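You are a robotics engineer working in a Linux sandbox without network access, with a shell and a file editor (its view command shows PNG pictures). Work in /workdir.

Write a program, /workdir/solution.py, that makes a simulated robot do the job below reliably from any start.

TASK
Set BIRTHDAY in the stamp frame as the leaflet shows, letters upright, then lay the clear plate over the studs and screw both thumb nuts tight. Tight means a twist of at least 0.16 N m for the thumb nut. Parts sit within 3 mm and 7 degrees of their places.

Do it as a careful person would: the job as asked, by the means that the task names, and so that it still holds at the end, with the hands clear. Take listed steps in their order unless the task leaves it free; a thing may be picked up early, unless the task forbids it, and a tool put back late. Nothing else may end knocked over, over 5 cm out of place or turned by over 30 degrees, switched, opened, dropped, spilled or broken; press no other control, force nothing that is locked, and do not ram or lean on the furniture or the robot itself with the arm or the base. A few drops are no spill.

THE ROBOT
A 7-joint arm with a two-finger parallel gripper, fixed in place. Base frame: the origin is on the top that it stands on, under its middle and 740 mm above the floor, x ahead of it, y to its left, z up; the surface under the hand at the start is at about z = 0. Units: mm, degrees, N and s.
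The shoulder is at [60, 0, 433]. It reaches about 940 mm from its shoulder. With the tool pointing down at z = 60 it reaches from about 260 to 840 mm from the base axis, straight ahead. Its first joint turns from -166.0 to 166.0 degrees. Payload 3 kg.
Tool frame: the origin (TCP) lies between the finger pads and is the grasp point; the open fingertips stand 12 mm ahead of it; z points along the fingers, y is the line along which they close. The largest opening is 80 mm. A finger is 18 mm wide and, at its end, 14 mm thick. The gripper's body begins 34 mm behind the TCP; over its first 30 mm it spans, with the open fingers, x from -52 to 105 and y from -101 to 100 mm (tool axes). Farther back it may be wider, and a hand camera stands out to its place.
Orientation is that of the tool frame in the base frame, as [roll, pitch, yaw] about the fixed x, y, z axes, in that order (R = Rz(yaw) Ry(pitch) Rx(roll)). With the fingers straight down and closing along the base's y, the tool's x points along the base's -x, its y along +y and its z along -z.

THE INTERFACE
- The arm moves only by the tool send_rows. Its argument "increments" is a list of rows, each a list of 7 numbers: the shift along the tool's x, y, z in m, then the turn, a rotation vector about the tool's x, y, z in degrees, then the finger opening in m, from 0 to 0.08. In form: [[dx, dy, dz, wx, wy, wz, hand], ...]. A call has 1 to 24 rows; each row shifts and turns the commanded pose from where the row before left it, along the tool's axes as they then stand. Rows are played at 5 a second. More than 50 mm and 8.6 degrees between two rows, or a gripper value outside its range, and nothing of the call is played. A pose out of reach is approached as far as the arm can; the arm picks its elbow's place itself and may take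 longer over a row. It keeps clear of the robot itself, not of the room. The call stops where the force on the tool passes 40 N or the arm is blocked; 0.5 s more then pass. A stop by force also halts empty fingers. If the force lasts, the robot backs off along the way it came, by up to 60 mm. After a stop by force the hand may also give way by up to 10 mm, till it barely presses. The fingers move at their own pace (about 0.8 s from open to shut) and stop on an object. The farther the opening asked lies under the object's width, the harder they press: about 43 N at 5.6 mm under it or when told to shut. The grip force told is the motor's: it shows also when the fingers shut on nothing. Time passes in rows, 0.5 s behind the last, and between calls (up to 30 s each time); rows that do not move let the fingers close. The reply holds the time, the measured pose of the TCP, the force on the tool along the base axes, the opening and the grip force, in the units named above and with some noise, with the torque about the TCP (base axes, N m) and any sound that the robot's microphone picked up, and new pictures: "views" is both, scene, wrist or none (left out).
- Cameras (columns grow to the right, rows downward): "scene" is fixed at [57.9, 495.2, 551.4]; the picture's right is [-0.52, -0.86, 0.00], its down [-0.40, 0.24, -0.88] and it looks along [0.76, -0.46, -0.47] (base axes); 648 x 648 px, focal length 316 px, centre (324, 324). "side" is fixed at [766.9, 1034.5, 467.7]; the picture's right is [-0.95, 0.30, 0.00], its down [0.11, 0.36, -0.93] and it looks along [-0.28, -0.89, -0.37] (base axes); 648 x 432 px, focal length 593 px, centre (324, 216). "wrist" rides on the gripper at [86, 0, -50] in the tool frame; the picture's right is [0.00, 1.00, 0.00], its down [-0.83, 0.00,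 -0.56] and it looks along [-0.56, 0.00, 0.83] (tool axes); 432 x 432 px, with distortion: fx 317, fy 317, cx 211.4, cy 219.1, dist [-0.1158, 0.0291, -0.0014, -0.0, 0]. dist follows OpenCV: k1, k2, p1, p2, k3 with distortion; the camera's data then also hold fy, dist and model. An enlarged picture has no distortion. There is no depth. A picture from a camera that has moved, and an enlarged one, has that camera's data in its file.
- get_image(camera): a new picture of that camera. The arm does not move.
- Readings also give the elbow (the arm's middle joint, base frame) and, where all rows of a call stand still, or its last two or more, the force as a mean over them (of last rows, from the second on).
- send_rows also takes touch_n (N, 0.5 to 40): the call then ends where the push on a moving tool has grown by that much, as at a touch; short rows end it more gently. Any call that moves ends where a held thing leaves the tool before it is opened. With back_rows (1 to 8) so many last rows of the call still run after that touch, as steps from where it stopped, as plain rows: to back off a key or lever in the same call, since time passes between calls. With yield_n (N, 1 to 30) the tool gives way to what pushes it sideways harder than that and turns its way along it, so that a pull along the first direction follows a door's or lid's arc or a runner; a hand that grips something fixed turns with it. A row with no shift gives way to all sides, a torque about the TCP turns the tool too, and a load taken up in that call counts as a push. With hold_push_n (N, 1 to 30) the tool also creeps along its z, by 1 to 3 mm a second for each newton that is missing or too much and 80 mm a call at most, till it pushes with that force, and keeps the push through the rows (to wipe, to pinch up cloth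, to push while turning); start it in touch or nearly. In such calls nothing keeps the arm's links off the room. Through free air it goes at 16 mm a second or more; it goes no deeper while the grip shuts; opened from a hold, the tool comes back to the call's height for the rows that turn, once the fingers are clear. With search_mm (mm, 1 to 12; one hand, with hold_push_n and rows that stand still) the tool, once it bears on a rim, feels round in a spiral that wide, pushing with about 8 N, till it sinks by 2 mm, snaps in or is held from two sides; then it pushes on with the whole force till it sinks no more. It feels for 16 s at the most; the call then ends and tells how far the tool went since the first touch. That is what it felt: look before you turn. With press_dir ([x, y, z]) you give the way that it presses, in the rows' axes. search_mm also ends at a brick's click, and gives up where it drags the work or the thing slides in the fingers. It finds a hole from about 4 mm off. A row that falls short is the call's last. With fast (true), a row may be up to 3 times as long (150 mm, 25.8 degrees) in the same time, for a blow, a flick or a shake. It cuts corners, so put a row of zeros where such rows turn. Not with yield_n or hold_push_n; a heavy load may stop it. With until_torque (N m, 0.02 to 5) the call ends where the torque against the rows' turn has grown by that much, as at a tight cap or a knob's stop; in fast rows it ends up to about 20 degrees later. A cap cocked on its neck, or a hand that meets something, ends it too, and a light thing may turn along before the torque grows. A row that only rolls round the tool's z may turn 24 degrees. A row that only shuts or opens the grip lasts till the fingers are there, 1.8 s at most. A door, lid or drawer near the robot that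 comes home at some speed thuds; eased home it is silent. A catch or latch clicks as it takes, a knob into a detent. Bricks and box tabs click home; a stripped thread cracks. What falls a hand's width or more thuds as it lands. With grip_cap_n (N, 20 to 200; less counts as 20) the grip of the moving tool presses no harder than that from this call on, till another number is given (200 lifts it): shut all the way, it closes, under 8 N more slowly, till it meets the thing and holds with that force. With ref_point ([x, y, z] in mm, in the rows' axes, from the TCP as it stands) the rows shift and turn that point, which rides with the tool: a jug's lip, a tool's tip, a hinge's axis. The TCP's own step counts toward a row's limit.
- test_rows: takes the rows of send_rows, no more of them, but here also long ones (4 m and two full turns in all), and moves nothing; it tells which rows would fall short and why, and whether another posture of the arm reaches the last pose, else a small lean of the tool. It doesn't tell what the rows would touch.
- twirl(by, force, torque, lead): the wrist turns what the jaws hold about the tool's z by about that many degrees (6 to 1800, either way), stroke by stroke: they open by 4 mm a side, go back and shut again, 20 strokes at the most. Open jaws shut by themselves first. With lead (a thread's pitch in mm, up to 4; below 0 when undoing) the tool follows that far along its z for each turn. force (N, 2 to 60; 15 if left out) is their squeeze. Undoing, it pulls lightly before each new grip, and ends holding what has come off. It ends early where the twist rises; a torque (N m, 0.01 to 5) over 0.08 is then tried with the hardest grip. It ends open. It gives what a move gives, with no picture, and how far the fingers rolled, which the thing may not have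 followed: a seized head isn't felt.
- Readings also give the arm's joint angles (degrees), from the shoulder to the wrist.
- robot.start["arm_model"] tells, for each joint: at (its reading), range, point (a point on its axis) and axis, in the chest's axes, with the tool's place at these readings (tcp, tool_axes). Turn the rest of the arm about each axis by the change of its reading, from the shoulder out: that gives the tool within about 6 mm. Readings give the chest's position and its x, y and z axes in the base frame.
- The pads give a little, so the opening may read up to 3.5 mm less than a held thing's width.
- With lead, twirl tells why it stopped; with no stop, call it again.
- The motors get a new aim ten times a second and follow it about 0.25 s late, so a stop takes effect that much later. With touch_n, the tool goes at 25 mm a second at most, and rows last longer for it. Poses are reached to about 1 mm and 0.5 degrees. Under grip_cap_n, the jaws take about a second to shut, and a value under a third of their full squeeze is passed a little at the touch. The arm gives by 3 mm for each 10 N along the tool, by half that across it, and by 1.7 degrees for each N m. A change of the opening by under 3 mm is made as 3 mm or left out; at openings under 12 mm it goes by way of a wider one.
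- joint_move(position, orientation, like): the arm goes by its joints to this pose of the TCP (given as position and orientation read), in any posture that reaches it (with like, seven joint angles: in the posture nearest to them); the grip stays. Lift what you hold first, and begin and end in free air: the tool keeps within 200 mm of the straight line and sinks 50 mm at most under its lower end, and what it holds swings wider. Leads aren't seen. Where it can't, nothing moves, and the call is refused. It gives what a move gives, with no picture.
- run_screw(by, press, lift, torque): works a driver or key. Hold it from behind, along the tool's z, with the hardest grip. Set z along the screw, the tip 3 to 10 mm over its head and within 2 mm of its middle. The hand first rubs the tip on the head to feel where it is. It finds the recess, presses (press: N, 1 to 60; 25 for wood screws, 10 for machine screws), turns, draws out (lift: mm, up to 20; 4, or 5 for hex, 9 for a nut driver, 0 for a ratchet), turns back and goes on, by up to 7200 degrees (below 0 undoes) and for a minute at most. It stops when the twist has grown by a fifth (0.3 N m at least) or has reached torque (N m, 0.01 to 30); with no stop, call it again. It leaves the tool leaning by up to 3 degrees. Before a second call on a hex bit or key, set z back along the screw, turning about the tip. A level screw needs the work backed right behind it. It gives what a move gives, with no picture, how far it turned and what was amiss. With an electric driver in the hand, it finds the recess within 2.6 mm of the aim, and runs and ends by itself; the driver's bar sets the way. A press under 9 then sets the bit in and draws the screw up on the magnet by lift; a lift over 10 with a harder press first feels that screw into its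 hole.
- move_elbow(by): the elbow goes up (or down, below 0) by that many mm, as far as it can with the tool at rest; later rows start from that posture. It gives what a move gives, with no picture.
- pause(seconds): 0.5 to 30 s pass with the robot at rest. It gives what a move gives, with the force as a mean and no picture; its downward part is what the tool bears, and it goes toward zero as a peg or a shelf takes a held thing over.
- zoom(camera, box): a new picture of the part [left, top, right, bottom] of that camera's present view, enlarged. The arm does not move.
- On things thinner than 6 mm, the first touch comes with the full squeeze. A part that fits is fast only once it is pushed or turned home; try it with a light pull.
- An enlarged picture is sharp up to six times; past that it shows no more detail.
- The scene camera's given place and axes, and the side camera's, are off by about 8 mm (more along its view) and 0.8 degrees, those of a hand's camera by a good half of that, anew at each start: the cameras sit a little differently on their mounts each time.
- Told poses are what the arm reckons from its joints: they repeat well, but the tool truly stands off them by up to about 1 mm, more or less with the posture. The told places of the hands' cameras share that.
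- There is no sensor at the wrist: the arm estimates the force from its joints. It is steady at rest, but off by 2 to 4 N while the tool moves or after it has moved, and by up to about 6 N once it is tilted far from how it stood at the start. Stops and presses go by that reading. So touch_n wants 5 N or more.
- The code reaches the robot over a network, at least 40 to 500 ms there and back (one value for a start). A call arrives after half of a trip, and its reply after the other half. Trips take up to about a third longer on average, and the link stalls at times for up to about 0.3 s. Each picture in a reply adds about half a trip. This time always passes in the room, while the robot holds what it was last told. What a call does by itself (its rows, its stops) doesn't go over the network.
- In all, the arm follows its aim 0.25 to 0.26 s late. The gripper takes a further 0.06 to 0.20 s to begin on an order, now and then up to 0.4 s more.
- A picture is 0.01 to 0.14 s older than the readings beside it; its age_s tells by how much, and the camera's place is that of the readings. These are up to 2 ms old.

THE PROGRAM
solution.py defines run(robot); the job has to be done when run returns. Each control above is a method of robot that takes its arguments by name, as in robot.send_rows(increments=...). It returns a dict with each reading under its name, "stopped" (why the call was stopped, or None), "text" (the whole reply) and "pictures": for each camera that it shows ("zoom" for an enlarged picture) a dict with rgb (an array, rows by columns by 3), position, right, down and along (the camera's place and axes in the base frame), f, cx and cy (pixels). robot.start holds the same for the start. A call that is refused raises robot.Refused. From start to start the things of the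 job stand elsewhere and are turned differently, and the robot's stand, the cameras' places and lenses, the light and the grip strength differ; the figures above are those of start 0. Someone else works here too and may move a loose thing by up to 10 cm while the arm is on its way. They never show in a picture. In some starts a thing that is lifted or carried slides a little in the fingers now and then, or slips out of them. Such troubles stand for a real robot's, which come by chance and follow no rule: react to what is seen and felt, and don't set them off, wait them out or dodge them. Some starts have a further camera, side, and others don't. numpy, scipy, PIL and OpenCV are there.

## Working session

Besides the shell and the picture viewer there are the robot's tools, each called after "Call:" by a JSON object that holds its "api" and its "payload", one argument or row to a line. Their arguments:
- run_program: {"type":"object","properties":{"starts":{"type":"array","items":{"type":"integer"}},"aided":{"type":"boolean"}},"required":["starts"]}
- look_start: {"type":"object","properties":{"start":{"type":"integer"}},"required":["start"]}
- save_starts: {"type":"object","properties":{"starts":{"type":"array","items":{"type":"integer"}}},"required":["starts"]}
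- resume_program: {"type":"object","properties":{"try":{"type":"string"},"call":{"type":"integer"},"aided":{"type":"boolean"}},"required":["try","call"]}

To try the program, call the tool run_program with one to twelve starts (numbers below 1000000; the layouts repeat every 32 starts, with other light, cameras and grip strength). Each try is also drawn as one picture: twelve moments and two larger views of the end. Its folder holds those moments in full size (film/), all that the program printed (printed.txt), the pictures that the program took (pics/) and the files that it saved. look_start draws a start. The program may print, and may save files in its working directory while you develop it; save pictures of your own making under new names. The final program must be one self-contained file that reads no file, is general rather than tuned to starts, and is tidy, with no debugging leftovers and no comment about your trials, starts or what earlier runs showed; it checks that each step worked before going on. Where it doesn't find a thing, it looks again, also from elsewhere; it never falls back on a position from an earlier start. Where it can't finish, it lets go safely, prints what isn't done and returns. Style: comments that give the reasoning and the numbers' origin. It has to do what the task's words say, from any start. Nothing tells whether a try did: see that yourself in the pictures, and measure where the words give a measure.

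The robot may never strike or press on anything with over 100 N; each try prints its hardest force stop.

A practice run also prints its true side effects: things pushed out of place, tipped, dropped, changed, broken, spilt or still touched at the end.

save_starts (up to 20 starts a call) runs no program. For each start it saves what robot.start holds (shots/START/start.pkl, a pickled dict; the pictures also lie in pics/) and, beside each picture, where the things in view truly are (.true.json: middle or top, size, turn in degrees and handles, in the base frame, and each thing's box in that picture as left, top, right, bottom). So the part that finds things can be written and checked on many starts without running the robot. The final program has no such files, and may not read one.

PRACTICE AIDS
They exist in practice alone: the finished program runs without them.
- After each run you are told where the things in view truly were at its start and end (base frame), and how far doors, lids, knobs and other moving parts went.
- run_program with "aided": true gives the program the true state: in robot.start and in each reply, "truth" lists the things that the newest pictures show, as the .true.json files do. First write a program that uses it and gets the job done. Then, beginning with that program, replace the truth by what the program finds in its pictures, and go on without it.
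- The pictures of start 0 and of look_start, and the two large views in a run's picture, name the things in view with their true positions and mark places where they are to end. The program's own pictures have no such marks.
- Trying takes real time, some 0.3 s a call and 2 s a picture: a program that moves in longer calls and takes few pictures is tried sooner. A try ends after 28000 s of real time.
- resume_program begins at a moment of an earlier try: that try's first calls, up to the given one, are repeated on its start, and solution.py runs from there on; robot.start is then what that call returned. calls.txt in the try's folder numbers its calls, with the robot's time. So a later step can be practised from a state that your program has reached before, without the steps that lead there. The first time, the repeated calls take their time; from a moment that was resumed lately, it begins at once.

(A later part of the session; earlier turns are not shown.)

```bash
cd /workdir && cat src/c_frame.py src/d_parts.py
```

```text
# ---------------------------------------------------------------- seeing the frame
def rectangle_edges(x, width, depth, z=0.0, spacing=2.0, inset=1.8):
    """Points on a level rectangle's sides, with their tangents and outward normals."""
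    rows = []
    for side in (-1, 1):
        for t in np.linspace(inset - width / 2, width / 2 - inset, int(width / spacing)):
            rows.append((x + t, side * depth / 2, z, 1, 0, 0, 0, side, 0))
        for t in np.linspace(inset - depth / 2, depth / 2 - inset, int(depth / spacing)):
            rows.append((x + side * width / 2, t, z, 0, 1, 0, side, 0, 0))
    return np.array(rows, float).reshape(-1, 3, 3)


def circle_edges(r, z=0.0, sign=1, x=0.0):
    return np.stack([RING * r + (x, 0, z), np.cross(UP, RING), sign * RING], 1)


RING = np.array([rot('z', a)[:, 0] for a in range(0, 360, 10)])
# The rims are rounded, so that a socket looks 0.1 mm smaller than it is.
SOCKET_EDGES = [rectangle_edges(x, SOCKET_SIZE[0] - 0.1, SOCKET_SIZE[1] - 0.1) for x in SOCKET_X]


def pattern_matches(image, shown, pattern, angles, count):
    """The best matches of a pattern, a function of x and y in cells that is NaN outside it, on a
    map. Returns (correlation, column, row, angle), best first."""
    shown = shown.astype(np.float32)
    image = (image - np.median(image[shown > 0])) * shown
    paint, reach = pattern
    y, x = np.mgrid[-reach:reach + 1, -reach:reach + 1]
    best, best_angle = np.full(image.shape, -1.0), np.zeros(image.shape)

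    def total(values, kernel):
        return cv2.filter2D(values, -1, kernel, borderType=cv2.BORDER_CONSTANT)

    for angle in angles:
        c, s = rot('z', angle)[:2, 0]
        kernel = paint(c * x + s * y, c * y - s * x)
        inside = np.isfinite(kernel).astype(np.float32)
        kernel = np.nan_to_num(kernel - np.nanmean(kernel)).astype(np.float32)
        n = inside.sum()
        spread = np.maximum(total(image ** 2, inside) - total(image, inside) ** 2 / n, 0.002 * n)
        score = total(image, kernel) / np.sqrt(spread * (kernel ** 2).sum()) * shown
        best_angle[score > best] = angle
        best = np.maximum(best, score)
    found = []
    for _ in range(count):
        row, column = np.unravel_index(best.argmax(), best.shape)
        found.append((best[row, column], column, row, best_angle[row, column]))
        cv2.circle(best, (int(column), int(row)), reach, -1, -1)
    return found


def socket_pattern(step):
    """The row of dark sockets in its wooden bar, from above."""
    def paint(x, y):
        x, y = abs(x) * step, abs(y) * step
        hole = (y < 8.5) & (x < 66) & (abs(x % 17 - 8.5) < 6.5)
        return np.where((x < 78) & (y < 20), -1.0 * hole, np.nan)

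    return paint, int(82 / step)


def frame_candidates(view):
    """Places in a wide picture that look like the row of sockets, with their scores."""
    step, half = 2.0, 1000
    image, shown = view.flatten(pose(UP * FRAME_TOP), (half, half), step, np.log(red_image(view) + 12))
    axis = np.arange(-half, half + 1, step)
    x, y = np.meshgrid(axis, axis)
    # Farther than 4 mm a pixel the sockets merge; beyond 1 m they would be out of reach.
    shown &= (np.hypot(x, y) < half) & (np.hypot(np.hypot(x - view.eye[0], y - view.eye[1]), view.eye[2]) < 4 * view.f)
    if shown.sum() < 2000:
        return []
    left, top, width, height = cv2.boundingRect(shown.astype(np.uint8))
    part = np.s_[top:top + height, left:left + width]
    return [(score, flat(axis[left + column], axis[top + row], FRAME_TOP, angle)) for score, column, row, angle
            in pattern_matches(image[part], shown[part], socket_pattern(step), range(0, 180, 4), 3) if score > 0.55]


def match_sockets(view, guess, slack, turn):
    """Finds the row of sockets within `slack` mm and `turn` degrees of the guess, or None."""
    step = 1.0
    log = np.log(red_image(view) + 12)
    matches = []
    # A camera's told place may be 15 mm off along its view, which changes the row's seen length.
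    for farther in (-14, -7, 0, 7, 14):
        level = shifted(guess, farther * unit(guess[:3, 3] - view.eye))
        image, shown = view.flatten(level, (84 + slack, 30 + slack), step, log)
        if shown.mean() < 0.2:
            return None
        score, column, row, angle = pattern_matches(
            image, shown, socket_pattern(step), np.arange(-turn, turn + 1, 1.5), 1)[0]
        matches.append((score, level @ flat((column - image.shape[1] // 2) * step, (row - len(image) // 2) * step, 0, angle)))
    score, T = max(matches, key=lambda match: match[0])
    # A plain dark stripe scores up to 0.65, too; only the sockets ripple with their pitch.
    strip = view.flatten(T, (68, 5), step, log)[0].mean(0)
    strip -= strip.mean()
    ripple = abs(strip @ np.exp(2j * np.pi * np.arange(len(strip)) * step / 17)) ** 2 * 2 / len(strip)
    return T if score > 0.65 and ripple > 0.3 * (strip @ strip) else None


def numbers_in_front(views, T):
    """The frame's pose, turned so that the printed numbers lie at -y."""
    ink = 0.0
    for view in views:
        image, shown = view.flatten(T, (64, 19), 0.25, np.log(red_image(view) + 12))
        # The numbers stand 11 to 19 mm from the middle; bare wood is even at their size.
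        detail = np.maximum(cv2.GaussianBlur(image, (0, 0), 8) - cv2.GaussianBlur(image, (0, 0), 1), 0)
        both = shown[:28] & shown[::-1][:28]
        ink += ((detail[:28] - detail[::-1][:28]) * both).sum()
    return T if ink > 0 else T @ flat(0, 0, 0, 180)


def fit_mount(views, T):
    """Fits the frame's pose and the camera's true mounting to views from several sides.

    Returns the two poses and the mean miss in mm."""
    edges = np.vstack(SOCKET_EDGES)
    images = [red_image(view) for view, _ in views]
    sightings = []
    # Each view first finds the edges by itself, starting from its own match.
    for (view, guess), image in zip(views, images):
        guess, _ = fit_edges(view, image, guess, edges, ALL, (2.0, 1.2, 0.6), True, 0.03)
        ok, found, normal, strength = edge_offsets(view, image, *placed_edges(guess, edges), 0.5, True)
        ok &= strength > 0.03
        sightings.append((view, edges[ok, 0], found[ok], normal[ok], view.scale(T[:3, 3])))

    def unpack(x):
        return T @ flat(*x[:4]), pose(x[4:7], rotvec(x[7:]))

    def misses(x):
        frame, mount = unpack(x)
        parts = [((view.project(apply(frame, points), view.told @ mount) - found) * normal).sum(1) / scale
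                 for view, points, found, normal, scale in sightings]
        # A pose is told to some 0.3 mm, which a view's points share: hence the heavy weight on
        # the frame's known height.
        return np.concatenate(parts + [np.full(60, frame[2, 3] - FRAME_TOP)])

    fit = least_squares(misses, np.zeros(10), loss='soft_l1', f_scale=0.3)
    return (*unpack(fit.x), np.median(abs(fit.fun)))


def refit_frame(view, T, filled, capped, free):
    """Fits the frame to its empty sockets, to the collars that no nut caps, and to those sides of
    its top that stand out against the holder. Returns its pose and the share of the edges met."""
    def shown(edges, covers):
        mask = np.max([view.hidden] + [view.outline(apply(T, body)) for body in covers], 0)
        pixels = view.project(apply(T, edges[:, 0]))
        at = np.clip(np.round(pixels), 0, view.size - 1).astype(int)
        return edges[view.shows(pixels, 4) & (mask[at[:, 1], at[:, 0]] == 0)]

    sides = rectangle_edges(0, FRAME_SIZE[0] - 0.1, FRAME_SIZE[1] - 0.1, spacing=3.0)
    sides = sides[((apply(inv(T), view.eye) - sides[:, 0]) * sides[:, 2]).sum(1) < 0]
    sides[:, 2] *= -1
    nuts = [NUT * 1.1 + (x, 0, z) for x in capped for z in (COLLAR_TOP + 20, STUD_TOP + 14)]
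    studs = [corners((x - 3, -3, COLLAR_TOP), (x + 3, 3, STUD_TOP + 1)) for x in (-STUD_X, STUD_X)]
    collars = [corners((x - 9, -9, 0), (x + 9, 9, COLLAR_TOP + 1)) for x in (-STUD_X, STUD_X)]
    heads = [HEAD * 1.1 + (SOCKET_X[k], 0, 13) for k in filled]
    edges = np.vstack([shown(np.vstack([sides] + [SOCKET_EDGES[k] for k in range(8) if k not in filled]),
                             nuts + studs + collars + heads),
                       shown(np.vstack([circle_edges(8, COLLAR_TOP, x=x) for x in (-STUD_X, STUD_X)]), nuts + studs)])
    if len(edges) < 20:
        return T, 0.0
    # Sockets and holder are darker than the wood; what the collars mirror may be of any colour.
    if len(filled) < 8:
        return fit_edges(view, red_image(view), T, edges, free, (2.5, 1.2, 0.6), True, 0.01)
    return fit_edges(view, view.colours(), T, edges, free, (1.8, 1.0, 0.6), faint=0.006)


# ---------------------------------------------------------------- seeing the loose parts
# The origin of a peg, a nut and the plate is the middle of its top face. A peg's y is its letter's up.
HEAD = corners((-8, -11, -12), (8, 11, 0))
STEM = corners((-6, -8, -30), (6, 8, -12))
RUBBER = corners((-4.5, -6.5, -33), (4.5, 6.5, -30))
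PEG = np.vstack([HEAD, STEM, RUBBER])
NUT = np.vstack([RING * r - UP * depth for r, depth in ((12, 0), (12, 10), (7, 14))])
PLATE = corners((-100, -15, -6), (100, 15, 0))
PLATE_HOLE, NUT_BORE, NUT_RIM = 4.0, 3.2, 12.0

# Hue from, hue to and least saturation, with the table balanced to TABLE_COLOUR. The wood of the
# table, rack and board has hues of 27 to 37 degrees at saturations under 0.58.
TABLE_COLOUR = np.array([1.15, 1.0, 0.79])
PAINT = {'B': (351, 369, 0.27), 'I': (10, 23, 0.53), 'R': (37, 65, 0.56), 'T': (85, 140, 0.27),
         'H': (150, 200, 0.25), 'D': (208, 252, 0.2), 'A': (255, 313, 0.17), 'Y': (316, 350, 0.22),
         'nut': (31, 60, 0.62)}
DARK_INK = 'IRY'
# Middle lines of the letters' strokes as x, y pairs, traced from the pegs.
POST = (-3.42, -5, -3.42, 8)
STROKES = {
    'B': (POST, (-3.4, 6.2, 1.2, 6.2, 2.6, 5.7, 3.15, 4.4, 2.6, 2.8, 1, 1.95, -3.4, 1.95),
          (1, 1.95, 3, 1.2, 3.75, -0.45, 3.1, -2.1, 1.3, -2.7, -3.4, -2.7)),
    'I': ((0, -5, 0, 8),),
    'R': (POST, (-3.4, 6.2, 1.2, 6.2, 2.8, 5.5, 3.4, 3.8, 2.8, 2.1, 1.2, 1.35, -3.4, 1.35), (1.1, 1.2, 4.5, -4.4)),
    'T': ((0, -5, 0, 6), (-3.6, 6.2, 3.6, 6.2)),
    'H': (POST, (3.42, -5, 3.42, 8), (-3.4, 1.9, 3.4, 1.9)),
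    'D': (POST, (-3.4, 6.2, 0, 6.2, 2.3, 5.3, 3.5, 3.5, 3.8, 1.75, 3.5, 0, 2.3, -1.8, 0, -2.7, -3.4, -2.7)),
    'A': ((-4.5, -4.7, 0, 7.6, 4.5, -4.7), (-2.5, 0, 2.5, 0)),
    'Y': ((0, -5, 0, 1.4), (-4.3, 8, 0, 1.4, 4.3, 8))}


def ink_depth(letter, x, y):
    """How many mm a point of a peg's top lies inside the ink; below 0 outside it."""
    # Upright strokes are 2.2 mm thick and level ones 1.75.
    p = np.stack([x, y * 1.26], -1)[..., None, :]
    lines = [np.reshape(stroke, (-1, 2)) * (1, 1.26) for stroke in STROKES[letter]]
    a, b = np.vstack([s[:-1] for s in lines]), np.vstack([s[1:] for s in lines])
    t = np.clip(((p - a) * (b - a)).sum(-1) / ((b - a) ** 2).sum(-1), 0, 1)
    depth = np.minimum(1.1 - norm(p - a - t[..., None] * (b - a), axis=-1).min(-1), 5.3 - abs(y - 1.75))
    return np.maximum(depth, np.minimum(4.85 - abs(x), 0.8 - abs(y + 7.35)))    # the underline


@functools.cache
def ink_edges(letter):
    y, x = np.mgrid[-10:10:0.05, -7:7:0.05]
    outlines, _ = cv2.findContours((ink_depth(letter, x, y) > 0).astype(np.uint8), cv2.RETR_LIST, cv2.CHAIN_APPROX_NONE)
    p = np.vstack([outline[::10, 0] for outline in outlines]) * 0.05 - (7, 10)
    inward = np.stack([ink_depth(letter, *(p + d).T) - ink_depth(letter, *(p - d).T) for d in 0.15 * np.eye(2)], 1)
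    straight = norm(inward, axis=1) > 0.27
    outward = np.pad(-unit(inward), ((0, 0), (0, 1)))
    points = np.pad(p, ((0, 0), (0, 1))) + outward * ink_depth(letter, *p.T)[:, None]
    return np.stack([points, np.cross(UP, outward), outward], 1)[straight]


def paint_image(view, letter):
    """Brighter on a peg's paint than on its ink."""
    colours = view.colours()
    return colours.max(2) if letter in DARK_INK else 300 - colours.min(2)


def paint_mask(view, kind):
    hue, saturation, value = cv2.split(cv2.cvtColor(view.colours(), cv2.COLOR_RGB2HSV))
    low, high, least = PAINT[kind]
    return ((wrap(hue, low) < high) & (saturation > least) & (value > 30) & (view.hidden == 0)).astype(np.uint8)


def paint_spots(view, kind, height=20.0):
    """Where patches of that paint lie which are about the size of a peg's head or a nut."""
    size = max(1, int(3 * view.scale(view.on_level(view.centre, height))))
    mask = cv2.morphologyEx(paint_mask(view, kind), cv2.MORPH_CLOSE, np.ones((size + 1, size + 1), np.uint8))
    mask = cv2.morphologyEx(mask, cv2.MORPH_OPEN, np.ones((size | 1, size | 1), np.uint8))
    count, labels, stats, middles = cv2.connectedComponentsWithStats(mask)
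    spots = []
    for k in range(1, count):
        point = view.on_level(middles[k], height)
        if 60 < stats[k, cv2.CC_STAT_AREA] / view.scale(point) ** 2 < 1600:
            spots.append((point, (labels == k).astype(np.uint8)))
    return spots


def read_letter(view, letter, near, slack):
    """The pose of an upright peg with that letter within `slack` mm of `near`, or None."""
    step = 0.5
    image = paint_image(view, letter)
    level = pose(near)
    face, shown = view.flatten(level, (slack + 13, slack + 13), step, image / 100)
    painted = view.flatten(level, (slack + 13, slack + 13), step, paint_mask(view, letter).astype(np.float32))[0]
    if not shown.any():
        return None
    y, x = np.mgrid[-10:10.1:0.25, -7:7.1:0.25]
    glyph = np.clip(-2 * ink_depth(letter, x, y), -1, 1)

    def paint(u, v):
        return map_coordinates(glyph, [(v * step + 10) * 4, (u * step + 7) * 4], order=1, cval=np.nan)

    for score, column, row, angle in pattern_matches(face, shown, (paint, int(12.5 / step)), range(0, 360, 8), 2):
        # Glare can bleach the top, but then some side of the head still shows its paint.
        if score < 0.6 or painted[max(row - 30, 0):row + 30, max(column - 30, 0):column + 30].mean() < 0.03:
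            continue
        T = level @ flat((column - len(face) // 2) * step, (row - len(face) // 2) * step, 0, angle)
        T, met = fit_edges(view, image, T, ink_edges(letter), UPRIGHT, (1.0, 0.7, 0.5), True, 0.004)
        if met > 0.8:
            return T
    return None


WAYS = np.array([rot('z', a)[:2, 0] for a in np.arange(0, 360, 7.5)])


def extents(pixels):
    """How far a shape reaches in each of 48 ways. That describes its convex outline."""
    return (pixels @ WAYS.T).max(-2)


def fit_outline(view, mask, body, T, free):
    """Fits a convex body's outline to the mask's. Returns its pose and the mean miss in mm."""
    seen = extents(cv2.convexHull(cv2.findNonZero(mask))[:, 0].astype(float)) + 0.4
    scale = view.scale(T[:3, 3])
    middle = pose(apply(T, body.mean(0)))

    def place(values):
        x = np.zeros(6)
        x[free] = values
        return moved(middle, x) @ inv(middle) @ T

    fit = least_squares(lambda v: np.r_[(extents(view.project(apply(place(v), body))) - seen) / scale, 0.003 * v],
                        np.zeros(len(free)), loss='soft_l1', f_scale=0.4, max_nfev=15)
    return place(fit.x), abs(fit.fun[:len(WAYS)]).mean()


def resting(view, mask, body, whole, axes, floor):
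    """The pose with these axes in which `whole` rests on the floor and `body` is behind the mask."""
    middle = axes @ body.mean(0)
    height = floor - (whole @ axes[2]).min() + middle[2]
    pixel = extents(cv2.convexHull(cv2.findNonZero(mask))[:, 0].astype(float)) @ WAYS / (len(WAYS) / 2)
    return pose(view.on_level(pixel, height) - middle, axes)


def peg_edges(view, T, creases=True):
    """The edges of a peg's head and stem that the camera sees. They are rounded, so that those
    between two seen faces, the creases, are less exact than its outline."""
    eye = apply(inv(T), view.eye)
    boxes = [(body.min(0) + 0.05, body.max(0) - 0.05) for body in (HEAD, STEM)]
    rows = []
    for (low, high), other in zip(boxes, boxes[::-1]):
        for along, (i, j) in enumerate(((1, 2), (2, 0), (0, 1))):
            for a, b in itertools.product((-1, 1), repeat=2):
                points = np.tile(low, (8, 1))
                points[:, along] = np.linspace(low[along] + 1.2, high[along] - 1.2, 8)
                points[:, i], points[:, j] = (high if a > 0 else low)[i], (high if b > 0 else low)[j]
                faces = int(a * (eye - points[0])[i] > 0) + int(b * (eye - points[0])[j] > 0)
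                if faces == 0 or faces == 2 and not creases:
                    continue
                ray = eye - points + 1e-6
                ends = np.sort([(other[0] - 0.3 - points) / ray, (other[1] + 0.3 - points) / ray], 0)
                covered = np.maximum(ends[0].max(1), 0) < ends[1].min(1)
                rows += [(p, np.eye(3)[along], np.cross(np.eye(3)[along], eye - p) / 100) for p in points[~covered]]
    return np.array(rows)


def lying_peg(view, mask, floor):
    """The pose of a peg that isn't upright, and the share of its edges that were met.

    The head's outline gives some likely poses; the stem's edges tell them apart."""
    seen = extents(cv2.convexHull(cv2.findNonZero(mask))[:, 0].astype(float))
    image = view.colours()
    found = []
    # A peg lies on its head's edge and its stem's end, 84 or 81 degrees over, or on its head.
    for axes in (rot('y', 84), rot('x', 81), rot('x', 180)):
        poses = [resting(view, mask, HEAD, PEG, rot('z', yaw) @ axes, floor) for yaw in range(0, 360, 10)]
        miss = np.array([np.std(extents(view.project(apply(T, HEAD))) - seen) for T in poses])
        for k in np.flatnonzero((miss <= np.roll(miss, 1)) & (miss <= np.roll(miss, -1))):
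            T, _ = fit_outline(view, mask, HEAD * 0.97 - UP * 0.2, poses[k], LEVEL)
            level = pose(T[:3, 3])
            edges = np.stack(placed_edges(inv(level) @ T, peg_edges(view, T)), 1)
            fitted, met = fit_edges(view, image, level, edges, LEVEL, (2.5, 1.5, 0.8), faint=0.008)
            T = fitted @ inv(level) @ T
            # The paint has to lie on the head.
            head = view.outline(apply(T, HEAD))
            found.append((met * min(1, 1.05 * (mask & head).sum() / mask.sum()), T))
    met, T = max(found, key=lambda f: f[0])
    # It may also lie with one end on something.
    propped, better = fit_edges(view, image, T, peg_edges(view, T), ALL, (2.0, 1.2, 0.8), faint=0.008)
    return (propped, better) if better > met + 0.08 and apply(propped, PEG)[:, 2].min() > floor - 3 else (T, met)


def nut_edges(view, T):
    """The rims and sides of the nut's head, boss and bore that the camera sees."""
    eye = apply(inv(T), view.eye)
    near = RING @ eye > 12
    if eye[2] < -5:
        return np.vstack([circle_edges(NUT_RIM, -10), circle_edges(NUT_BORE, -14, -1), circle_edges(7, -14),
                          circle_edges(NUT_RIM)[near]])
    aside = unit(np.cross(UP, eye))
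    boss = np.vstack([circle_edges(7, -14)[near], [(7 * side * aside - z * UP, UP, side * aside)
                                                   for side in (-1, 1) for z in np.arange(10.5, 13.6, 0.5)]])
    # The head hides the points whose rays pass its lower face.
    passing = boss[:, 0] + (eye - boss[:, 0]) * (-10 - boss[:, 0, 2:]) / (eye[2] - boss[:, 0, 2:])
    # Seen from less than 12 degrees above, the bore is too thin a slit.
    bore = circle_edges(NUT_BORE, 0, -1)[:len(RING) * (unit(eye)[2] > 0.2)]
    return np.vstack([circle_edges(NUT_RIM), bore, circle_edges(NUT_RIM, -10)[near], boss[norm(passing[:, :2], axis=1) > 12.5]])


def fit_nut(view, T, free, reaches=(2.0, 1.2, 0.7)):
    return fit_edges(view, view.colours(), T, nut_edges(view, T), free, reaches, faint=0.008)


def upright_nut(view, near, slack):
    """The pose of an upright nut within `slack` mm of `near`, or None. It is found by its dark
    bore, since glare can bleach the brass."""
    step = 0.5
    level = pose(near)
    image, shown = view.flatten(level, (slack + 12, slack + 12), step, np.log(red_image(view) + 12))
    if not shown.any():
        return None

    def paint(x, y):
        r = np.hypot(x, y) * step
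        return np.where(r < 10, -1.0 * (r < NUT_BORE), np.nan)

    for score, column, row, _ in pattern_matches(image, shown, (paint, int(11 / step)), [0], 3):
        if score > 0.5:
            T = level @ pose(((column - len(image) // 2) * step, (row - len(image) // 2) * step, 0))
            T, met = fit_nut(view, T, [0, 1, 2])
            if met > 0.8:
                return T
    return None


def leaning_nut(view, mask, floor):
    """The pose of a nut that leans, lies on its rim or on its head, and the share of its edges met."""
    found = []
    for axes in [rot('x', 180)] + [rot('z', yaw) @ rot('y', tilt) for yaw in range(0, 360, 60) for tilt in (35, 70)]:
        level = axes[2, 2] < -0.9
        T, _ = fit_outline(view, mask, NUT, resting(view, mask, NUT, NUT, axes, floor), [0, 1] if level else [0, 1, 3, 4])
        T, met = fit_nut(view, T, [0, 1, 2] if level else [0, 1, 2, 3, 4])
        found.append((met, T))
    met, T = max(found, key=lambda f: f[0])
    return T, met


def plate_image(view):
    """Brighter off the plate than on it, whether in light or shade: the plate takes out red."""
    colours = view.colours()
    return 100 * np.log(colours[..., 0] / colours[..., 1]) + 100


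def plate_edges(view, T):
    """The plate is clear, so each of its sides ends at the upper or the lower edge, whichever
    the camera sees farther out."""
    edges = np.vstack([rectangle_edges(0, 200, 30, spacing=2.5)]
                      + [circle_edges(PLATE_HOLE, 0, -1, x)[::2] for x in (-STUD_X, STUD_X)])
    facing = ((apply(inv(T), view.eye) - edges[:, 0]) * edges[:, 2]).sum(1) > 0
    edges[facing, 0, 2] = -6
    return edges


def fit_plate(view, T, free, reaches):
    image = plate_image(view)
    for reach in reaches:
        T, met = fit_edges(view, image, T, plate_edges(view, T), free, (reach,), True, 0.003)
    return T, met


def box_pattern(step, width, depth, rim):
    def paint(x, y):
        out = np.maximum(abs(x) * step - width / 2, abs(y) * step - depth / 2)
        return np.where(out < rim, 1.0 * (out < 0), np.nan)

    return paint, int(np.hypot(width / 2 + rim, depth / 2 + rim) / step) + 1


def find_plate(view, near, slack, angles=range(0, 180, 3)):
    """The pose of the plate, lying level within `slack` mm of the pose `near`, or None."""
    step = 2.0
    level = shifted(near, -3 * UP)
    image, shown = view.flatten(level, (slack + 115, slack + 115), step, -plate_image(view) / 100)
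    if not shown.any():
        return None
    score, column, row, angle = pattern_matches(image, shown, box_pattern(step, 200, 30, 10), angles, 1)[0]
    if score < 0.55:
        return None
    T = near @ flat((column - len(image) // 2) * step, (row - len(image) // 2) * step, 0, angle)
    T, met = fit_plate(view, T, UPRIGHT, (4.0, 2.0, 1.0))
    return T if met > 0.5 else None
```

```bash
cd /workdir && cat src/e_room.py src/f_kinds.py src/g_start.py
```

```text
# ---------------------------------------------------------------- what the hand must keep clear of
RACK_SIZE, BOARD_SIZE = (210.0, 112.0, 18.0), (360.0, 75.0, 9.0)
LEAFLET_WIDTH, LEAFLET_DEPTH, LEAFLET_HEIGHT = 420.0, 193.0, 265.0


def box(T, low, high):
    """A box as its middle's pose and its half sizes."""
    low, high = np.array(low, float), np.array(high, float)
    return T @ pose((low + high) / 2), (high - low) / 2


def block(T, width, depth, height):
    return box(T, (-width / 2, -depth / 2, 0), (width / 2, depth / 2, height))


def outside(points, half):
    """Distance from a box, for points in its axes; below 0 inside it."""
    d = abs(points) - half
    return norm(np.maximum(d, 0), axis=-1) + np.minimum(d.max(-1), 0)


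def edge_points(T, half):
    rows = []
    for along in range(3):
        t = np.linspace(-1, 1, int(half[along] / 2) + 2)
        for a, b in itertools.product((-1, 1), repeat=2):
            rows.append(np.roll(np.stack(np.broadcast_arrays(t, a, b), 1), along, 1) * half)
    return apply(T, np.vstack(rows))


@functools.cache
def hand_boxes(gap):
    """Low and high corners of the hand's parts in the tool's axes, the fingertips first."""
    y = gap / 2
    fingers = [((-9, y, -6), (9, y + 14, 12)), ((-10, y + 4, -14), (10, y + 20, -6)), ((-11, y + 6, -36), (11, y + 26, -14))]
    boxes = [b for low, high in fingers for b in ((low, high), ((low[0], -high[1], low[2]), (high[0], -low[1], high[2])))]
    boxes += [((-30, -101, -105), (30, 101, -35)), ((-52, -26, -100), (-29, 26, -42)),
              ((68, -16, -85), (105, 16, -42)), ((30, -20, -110), (80, 20, -62))]
    return np.array(boxes, float)


class Room:
    """Named groups of boxes."""

    def __init__(self):
        self.things = {}
        self.put('table', [block(pose(-50 * UP), 4000, 4000, 50)], edges=False)
        # The robot's stand; a mast rises from one of its rear corners.
        self.put('stand', [box(np.eye(4), (-200, -122, 0), (145, 225, 100)), block(pose((-155, 180, 100)), 70, 70, 700)])

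    def put(self, name, boxes, edges=True):
        points = np.vstack([edge_points(*b) for b in boxes]) if edges and boxes else np.zeros((0, 3))
        self.things[name] = (boxes, points)
        self.cache = {}

    def shrunk(self, by):
        """The room with the sides of all things drawn in by that many mm."""
        room = Room()
        for name, (boxes, points) in self.things.items():
            room.put(name, [(T, np.maximum(half - (by, by, 0), 1)) for T, half in boxes], len(points) > 0)
        return room

    def without(self, names):
        names = frozenset(names)
        if names not in self.cache:
            things = [thing for name, thing in self.things.items() if name not in names]
            boxes = [b for thing in things for b in thing[0]]
            self.cache[names] = (np.array([inv(T) for T, _ in boxes]), np.array([half for _, half in boxes]),
                                 np.vstack([thing[1] for thing in things]))
        return self.cache[names]

    def distance(self, points, but=()):
        """Each point's distance from the nearest thing."""
        into, halves, _ = self.without(but)
        return outside(np.atleast_2d(points) @ into[:, :3, :3].transpose(0, 2, 1) + into[:, None, :3, 3], halves[:, None]).min(0)

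    def clearance(self, T, gap, but=(), load=None):
        """The least distance from the hand, the wrist and the points of a load to any thing."""
        boxes = hand_boxes(round(gap))
        own = np.vstack([corners(*b) for b in boxes] + ([] if load is None else [load]))
        wrist = wrist_of(T)
        # The wrist and the forearm, which runs from it to above the shoulder, count as balls.
        balls = np.vstack([apply(T, [(0, 0, -140), (0, 0, -200), (0, 0, -250)]), wrist,
                           wrist + 110 * unit(SHOULDER + 250 * UP - wrist)])
        least = (self.distance(np.vstack([apply(T, own), balls]), but)
                 - np.r_[np.zeros(len(own)), 58, 58, 58, 70, 62]).min()
        points = (self.without(but)[2] - T[:3, 3]) @ T[:3, :3]
        points = points[(abs(points + (-25, 0, 50)) < (110, 130, 95)).all(1)]
        if len(points):
            least = min(least, outside(points[:, None] - boxes.mean(1), (boxes[:, 1] - boxes[:, 0]) / 2).min())
        return least

    def route(self, A, B, gap, load=None):
        """Poses from A to B: up, across at the least height that clears everything, and down."""
        routes = []
        # A low way keeps a fall short. Loose parts may be where they weren't seen, but stand no
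        # more than 40 mm high.
        own = np.vstack([corners(*b) for b in hand_boxes(round(gap))] + ([] if load is None else [load]))
        lowest = 48 - min((own @ T[2, :3]).min() for T in (A, B))
        for height in (lowest, lowest + 25, lowest + 55, 180, 250, 330, 400):
            a, b = (reachable(at_height(T, max(T[2, 3], height))) for T in (A, B))
            across = sweep(a, b)
            poses = [T for P, Q in zip([a] + across, across) for T in line(P, Q, 25, 10)]
            clear = min(self.clearance(T, gap, load=load) for T in poses)
            up, down = (line(P, Q, 30) if norm(P - Q) > 1 else [] for P, Q in ((A, a), (b, B)))
            routes.append((clear, up + across + down))
            if clear > min(12, self.clearance(a, gap, load=load) - 1, self.clearance(b, gap, load=load) - 1):
                return routes[-1][1]
        clear, poses = max(routes, key=lambda r: r[0])
        if clear < 0:
            raise Trouble('there is no clear way for the hand')
        return poses

    def floors(self, point, slack):
        """The heights that a thing near this point may rest at."""
        heights = [0.0]
        for name in ('board', 'rack', 'frame'):
            for T, half in self.things.get(name, ([], None))[0][:1]:
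                away = outside(apply(inv(T), point)[:2], half[:2])
                if away < slack:
                    heights = ([] if away < -slack else heights) + [T[2, 3] + half[2]]
        return heights


class Plan:
    """The survey's pictures laid over one another, as seen from above, in the frame's axes."""
    STEP, HALF = 2.0, (460, 380)

    def __init__(self, views, frame):
        self.views = views
        self.origin = frame @ pose((-110, 0, -frame[2, 3]))

    def layers(self, z, feature):
        layers = [view.flatten(shifted(self.origin, z * UP), self.HALF, self.STEP, feature(view.colours()))
                  for view in self.views]
        return np.ma.array([image for image, _ in layers], mask=[~shown for _, shown in layers])

    def place(self, column, row, angle=0.0):
        return self.origin @ flat(column * self.STEP - self.HALF[0], row * self.STEP - self.HALF[1], 0, angle)

    def points(self, columns, rows):
        return apply(self.origin, np.column_stack([columns * self.STEP - self.HALF[0], rows * self.STEP - self.HALF[1], 0 * rows]))

    def find(self, z, feature, pattern):
        image = np.ma.median(self.layers(z, feature), 0)
        score, *place = pattern_matches(image.filled(0).astype(np.float32) * 4, ~np.ma.getmaskarray(image),
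                                        pattern, np.arange(-9, 9.1, 1), 1)[0]
        dbg('   plan', round(score, 2))
        return self.place(*place) if score > 0.4 else None

    def wooden(self, size):
        """The rack or the board: their wood is redder than the table's. Only the rim counts, since
        things lie on them."""
        def paint(x, y):
            out = np.maximum(abs(x) * self.STEP - size[0] / 2, abs(y) * self.STEP - size[1] / 2)
            return np.where(abs(out) < 12, 1.0 * (out < 0), np.nan)

        return self.find(size[2], lambda c: np.clip(np.log(c[..., 0] / c[..., 1]), 0.14, 0.34),
                         (paint, int((np.hypot(*size[:2]) / 2 + 17) / self.STEP)))

    def leaflet(self):
        """The middle of the leaflet's foot: its paper is bluer than the table."""
        def paint(x, y):
            x, y = abs(x) * self.STEP - LEAFLET_WIDTH / 2, y * self.STEP
            return np.where((x < 30) & (y > -12) & (y < 24), 1.0 * ((x < 0) & (y > 0)), np.nan)

        return self.find(0, lambda c: np.clip(np.log(c[..., 2] / c[..., 1]), -0.24, -0.08),
                         (paint, int((LEAFLET_WIDTH / 2 + 32) / self.STEP)))

    def bare(self):
        """Where at least one picture shows bare table, and where any shows anything."""
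        def like_table(colours):
            hue, saturation, _ = cv2.split(cv2.cvtColor(colours, cv2.COLOR_RGB2HSV))
            return ((hue > 26) & (hue < 65) & (saturation > 0.15) & (saturation < 0.44)).astype(np.float32)

        layers = self.layers(0, like_table)
        return layers.max(0).filled(0) > 0.5, layers.count(0) > 0


# ---------------------------------------------------------------- the parts and their grasps
Grasp = collections.namedtuple('Grasp', 'cost tool width')  # `tool` is in the part's axes


def grasp(cost, width, centre, yaw, pitch, depth, aside=0.0):
    """The grasp that has the point `centre` between the pads, `depth` mm ahead of the TCP."""
    axes = hand(yaw, pitch)
    return Grasp(cost, pose(np.array(centre) - axes @ (aside, 0, depth), axes), width)


def on_floor(view, T, height, slack):
    """A picture tells a thing's direction better than its distance. So a thing that is seen at
    about this height is slid along its ray onto it; otherwise the answer is None."""
    if T is None or abs(T[2, 3] - height) > slack:
        return None
    return pose(view.on_level(view.project(T[:3, 3]), height), T[:3, :3])


def best_slide(view, axes, marks):
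    """Tries all slides of up to 8 mm and pivots of up to 24 degrees in the plane y = 0 of `axes`,
    and returns the one, as for moved(), that puts the marks' edges on steps in their pictures.
    The camera itself may be up to 1.5 mm off sideways."""
    asides = np.arange(-1.5, 1.6, 0.5)
    slides = np.array(list(itertools.product(np.arange(-8, 8.1, 0.25), np.arange(-6, 6.1, 1.5), range(-24, 25, 2))))
    x, z, c, s = slides[:, :1], slides[:, 1:2], np.cos(np.radians(slides[:, 2:])), np.sin(np.radians(slides[:, 2:]))
    scale = view.scale(axes[:3, 3])
    # Of two like fits, the one nearer to no slide wins.
    score = -0.02 * np.sqrt(norm(slides / (2, 3, 6), axis=1)) - 0.02 * abs(asides[:, None])
    sideways = view.project(apply(axes, (0, 1, 0))) - view.project(axes[:3, 3])
    for image, edges, signed in marks:
        points, tangents, outward = placed_edges(axes, edges)
        at = view.project(points)
        shown = view.shows(at)
        normal = unit(view.project(points + 0.1 * tangents) - at)[:, ::-1] * (1, -1)
        normal *= np.sign(((view.project(points + 0.1 * outward) - at) * normal).sum(1))[:, None]
        p = edges[shown, 0]
        slid = np.stack(np.broadcast_arrays(c * p[:, 0] + s * p[:, 2] + x, p[:, 1], c * p[:, 2] - s * p[:, 0] + z), -1)
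        projected = view.project(apply(axes, slid))
        log = cv2.GaussianBlur(np.log(image + 12), (0, 0), 0.2 * scale).reshape(*image.shape[:2], -1)
        gradients = np.gradient(log, axis=(1, 0))
        for row, y in zip(score, asides):
            pixels = np.clip(np.round(projected + y * sideways), 0, view.size - 1).astype(int)
            slope = sum(gradients[k][pixels[..., 1], pixels[..., 0]] * normal[shown, k, None] for k in (0, 1))
            # A step of 15 % in a colour counts nearly in full, and a stronger one no more.
            row += np.tanh((slope[..., 0] if signed else norm(slope, axis=2)) * scale / 0.25).mean(1)
    y, best = np.unravel_index(score.argmax(), score.shape)
    x, z, pivot = slides[best]
    return np.array([x, asides[y], z, 0, pivot, 0])


class Part:
    """A loose thing. T is its pose as last seen, or None; `held` its pose in the tool's axes."""
    turns = (0,)                # the turns about its axis that leave it the same
    lying = ()                  # the ways it can lie, as its axes
    squeeze = 25.0
    hover = 55.0                # from this high over its grasp the camera has all of it in view
    steady = 4.0                # a pivot in the fingers under this many degrees is not told from none

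    def __init__(self, name, paint=None):
        self.name, self.paint = name, paint
        self.T = self.held = self.last = None

    @property
    def points(self):
        return np.vstack(self.bodies)

    def boxes(self):
        return [box(self.T, body.min(0), body.max(0)) for body in self.bodies]

    def standing(self, axes, at):
        """The pose with these axes in which it rests on the table round that point."""
        points = self.points @ axes.T
        return pose((*(at[:2] - points.mean(0)[:2]), -points[:, 2].min()), axes)

    def spot(self, view, point):
        """The patch of its paint that is nearest to the point, or None."""
        spots = [(norm(view.project(p) - view.project(point)) / view.scale(point), mask)
                 for p, mask in paint_spots(view, self.paint, point[2])]
        away, mask = min(spots, key=lambda s: s[0], default=(99, None))
        return mask if away < 28 else None

    def fit_held(self, view, tool, held):
        """Its pose in the fingers, and the share of its edges met. The pads leave it free to
        slide and to pivot between them."""
        T = tool @ held
        middle = apply(T, self.bodies[0].mean(0))
        ray = unit(middle - view.eye)
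        across = unit(np.cross(tool[:3, 1], ray))
        # In these axes z is the ray, along which the picture tells least.
        axes = pose(middle, np.column_stack([across, np.cross(ray, across), ray]))
        own = inv(axes) @ T
        slide = best_slide(view, axes, [(image, np.stack(placed_edges(own, edges), 1), signed)
                                        for image, edges, signed in self.marks(view, T)])
        axes = moved(axes, slide)
        edges = np.stack(placed_edges(own, self.edges(view, axes @ own)), 1)
        axes, _ = fit_edges(view, view.colours(), axes, edges, [0, 1], (0.8,), faint=0.004)
        axes, met = fit_edges(view, view.colours(), axes, edges, [0, 1, 2, 4], (0.5, 0.4), faint=0.004)
        return inv(tool) @ axes @ own, met

    def marks(self, view, T):
        """What it is known by: pictures, each with edges and whether their sign counts."""
        return [(view.colours(), self.edges(view, T), False)]


class Peg(Part):
    bodies = (HEAD, STEM, RUBBER)
    lying = (rot('y', 84), rot('y', -84), rot('x', 81), rot('x', -81))
    reach = 36.0                # how much is enlarged round it
    # The fingers are 18 mm wide and the sockets 17 apart, so a grasp off the head's middle clears
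    # the neighbour. Only a peg that has fallen over is taken by its stem.
    grasps = [grasp(cost + extra, width, (0, 0, -6), yaw, pitch, depth, aside)
              for yaw, width, cost in ((0, 22, 0), (180, 22, 0), (90, 16, 0.3), (270, 16, 0.3))
              for pitch in range(-110, 111, 10)
              for depth, aside, extra in ((8, 0, 0), (8, 2.5, 0.1), (8, -2.5, 0.1), (11, 0, 0.7),
                                          (11, 3, 0.9), (11, -3, 0.9), (14, 0, 2.0))] \
        + [grasp(1.0 + extra, width, (0, 0, -24), yaw, pitch, depth)
           for yaw, width in ((0, 16), (180, 16), (90, 12), (270, 12))
           for pitch in range(80, 281, 10) for depth, extra in ((8, 0), (11, 0.7), (14, 2.0))]

    def __init__(self, letter):
        super().__init__('peg ' + letter, letter)

    def upright(self, view, point, floor):
        near = view.on_level(view.project(point), floor + 33)
        return on_floor(view, read_letter(view, self.paint, near, 16), floor + 33, 5)

    def fallen(self, view, mask, floor):
        T, met = lying_peg(view, mask, floor)
        return T, met - 0.45

    def edges(self, view, T):
        return np.vstack([peg_edges(view, T, creases=False)] + [edges for _, edges, _ in self.marks(view, T)[1:]])

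    def marks(self, view, T):
        ink = [(paint_image(view, self.paint), ink_edges(self.paint)[::2], True)]
        return [(view.colours(), peg_edges(view, T), False)] + (ink if apply(inv(T), view.eye)[2] > 20 else [])


class Nut(Part):
    bodies = (corners((-11, -11, -10), (11, 11, 0)), corners((-6, -6, -14), (6, 6, -10)))
    turns = range(0, 360, 15)
    lying = (rot('y', 90), rot('x', 90))
    reach = 30.0
    grasps = [grasp(extra, 23, (0, 0, -5), 0, pitch, depth) for pitch in range(-180, 180, 5)
              for depth, extra in ((6, 0), (9, 0.5), (12, 1.5))]

    @property
    def points(self):
        return NUT

    def boxes(self):
        return [box(self.T @ flat(0, 0, 0, yaw), (-11.3, -5, -12), (11.3, 5, 0)) for yaw in range(0, 180, 45)]

    def upright(self, view, point, floor):
        near = view.on_level(view.project(point), floor + 14)
        return on_floor(view, upright_nut(view, near, 14), floor + 14, 4.5)

    def fallen(self, view, mask, floor):
        T, met = leaning_nut(view, mask, floor)
        # Its x is turned to point up the slope, so that one of its grasps closes level.
        return T @ flat(0, 0, 0, np.degrees(np.arctan2(T[2, 1], T[2, 0]))), 2 * (met - 0.8)

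    def edges(self, view, T):
        return nut_edges(view, T)


class Plate(Part):
    bodies = (PLATE,)
    turns = (0, 180)
    reach = 120.0
    squeeze = 30.0
    hover = 130.0
    steady = 1.5
    # Gripped 35 mm off its middle, one of its holes lies in the camera's view.
    grasps = [grasp(abs(x + 35) / 40 + extra, 30, (x, 0, -3), 0, pitch, depth) for x in range(-75, 76, 10)
              for pitch in range(-25, 41, 5) for depth, extra in ((6, 0), (8, 0.3), (10, 0.8))]

    def fit_held(self, view, tool, held):
        T, met = fit_plate(view, tool @ held, ALL, (3.0, 1.5, 0.8))
        return inv(tool) @ T, met


class Frame(Part):
    bodies = (corners((-105, -22, -16.5), (105, 22, 0)),
              *(corners((x - r, -r, 0), (x + r, r, top)) for x in (-STUD_X, STUD_X)
                for r, top in ((7.5, COLLAR_TOP), (3, STUD_TOP))))


# ---------------------------------------------------------------- getting to know the place
HIGH = 380.0    # the fingers then pass over all that stands on the table; the leaflet is 265 high


def frame_sightings(arm):
    """Likely places of the frame, each with the camera and picture that show it."""
    found = [(score, name, view, T) for name, picture in arm.robot.start['pictures'].items()
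             for view in [View(picture)] for score, T in frame_candidates(view)]
    for _, name, view, T in sorted(found, key=lambda f: -f[0])[:5]:
        yield name, view, T
    # The hand starts near the job. It looks all round from there, then from nearer the base.
    start = within(arm.T[:3, 3], 380, 520)
    for spot in (start, within(start, 380, 380)):
        spot[2] = HIGH
        arm.straight(at_height(arm.aim, HIGH), 40)
        for roll in (0, 55, 105, -55, -110, -160):
            arm.swing(pose(spot, hand(azimuth(spot) - roll)))
            view = arm.picture()
            for _, T in frame_candidates(view)[:2]:
                yield 'wrist', view, T
            # The arm may have been in the fixed camera's way.
            if roll in (105, -160):
                view = View(arm.robot.get_image(camera='scene')['pictures']['scene'])
                for _, T in frame_candidates(view)[:2]:
                    yield 'scene', view, T


def find_frame(arm):
    """The frame's rough pose, seen from close by."""
    for name, view, guess in frame_sightings(arm):
        box = view.box_round(apply(guess, [(-110, 0, 0), (110, 0, 0)]), 35)
        if box is None or name == 'wrist' and norm(view.told[:3, 3] - (arm.T @ arm.camera)[:3, 3]) > 5:
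            continue
        T = match_sockets(View(arm.robot.zoom(camera=name, box=box)['pictures']['zoom']), guess, 40, 6)
        dbg('sighting', name, guess[:3, 3], T if T is None else T[:3, 3])
        if T is None:
            continue
        arm.straight(at_height(arm.aim, HIGH), 40)
        over = vantage(T[:3, 3], 0, 300, 22)
        arm.swing(reachable(at_height(over, HIGH)), 0)
        arm.swing(over)
        view = arm.zoom(apply(T, [(-110, 0, 0), (110, 0, 0)]), 50)
        T = view and match_sockets(view, T, 60, 9)
        if T is not None:
            return at_height(T, FRAME_TOP)
    raise Trouble('the stamp frame is not to be seen')


def calibrate(arm, frame):
    """Measures the hand camera's mounting on the frame's sockets, and returns the frame's pose.

    The told mounting is off by some 5 mm and half a degree; a peg has 0.5 mm of play."""
    views = []
    for roll, distance, slant in ((0, 240, 35), (85, 200, 25), (0, 140, 30), (-90, 150, 30),
                                  (-170, 200, 20), (-90, 260, 35)):
        arm.swing(vantage(frame[:3, 3], roll, distance, slant), 2)
        view = arm.zoom(apply(frame, [(-70, 0, 0), (70, 0, 0)]), 22)
        match = view and match_sockets(view, frame, 14, 3)
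        if match is not None:
            views.append((view, match))
    if len(views) < 4:
        raise Trouble('the sockets showed in only %d of 6 views' % len(views))
    frame, arm.mount, miss = fit_mount(views, frame)
    dbg('FRAME', frame[:3, 3], yaw_of(frame), 'mount', arm.mount[:3, 3], turn_between(np.eye(4), arm.mount), 'miss', miss, len(views))
    for view, _ in views:
        view.T = view.told @ arm.mount
    return numbers_in_front([view for view, _ in views], frame)
```

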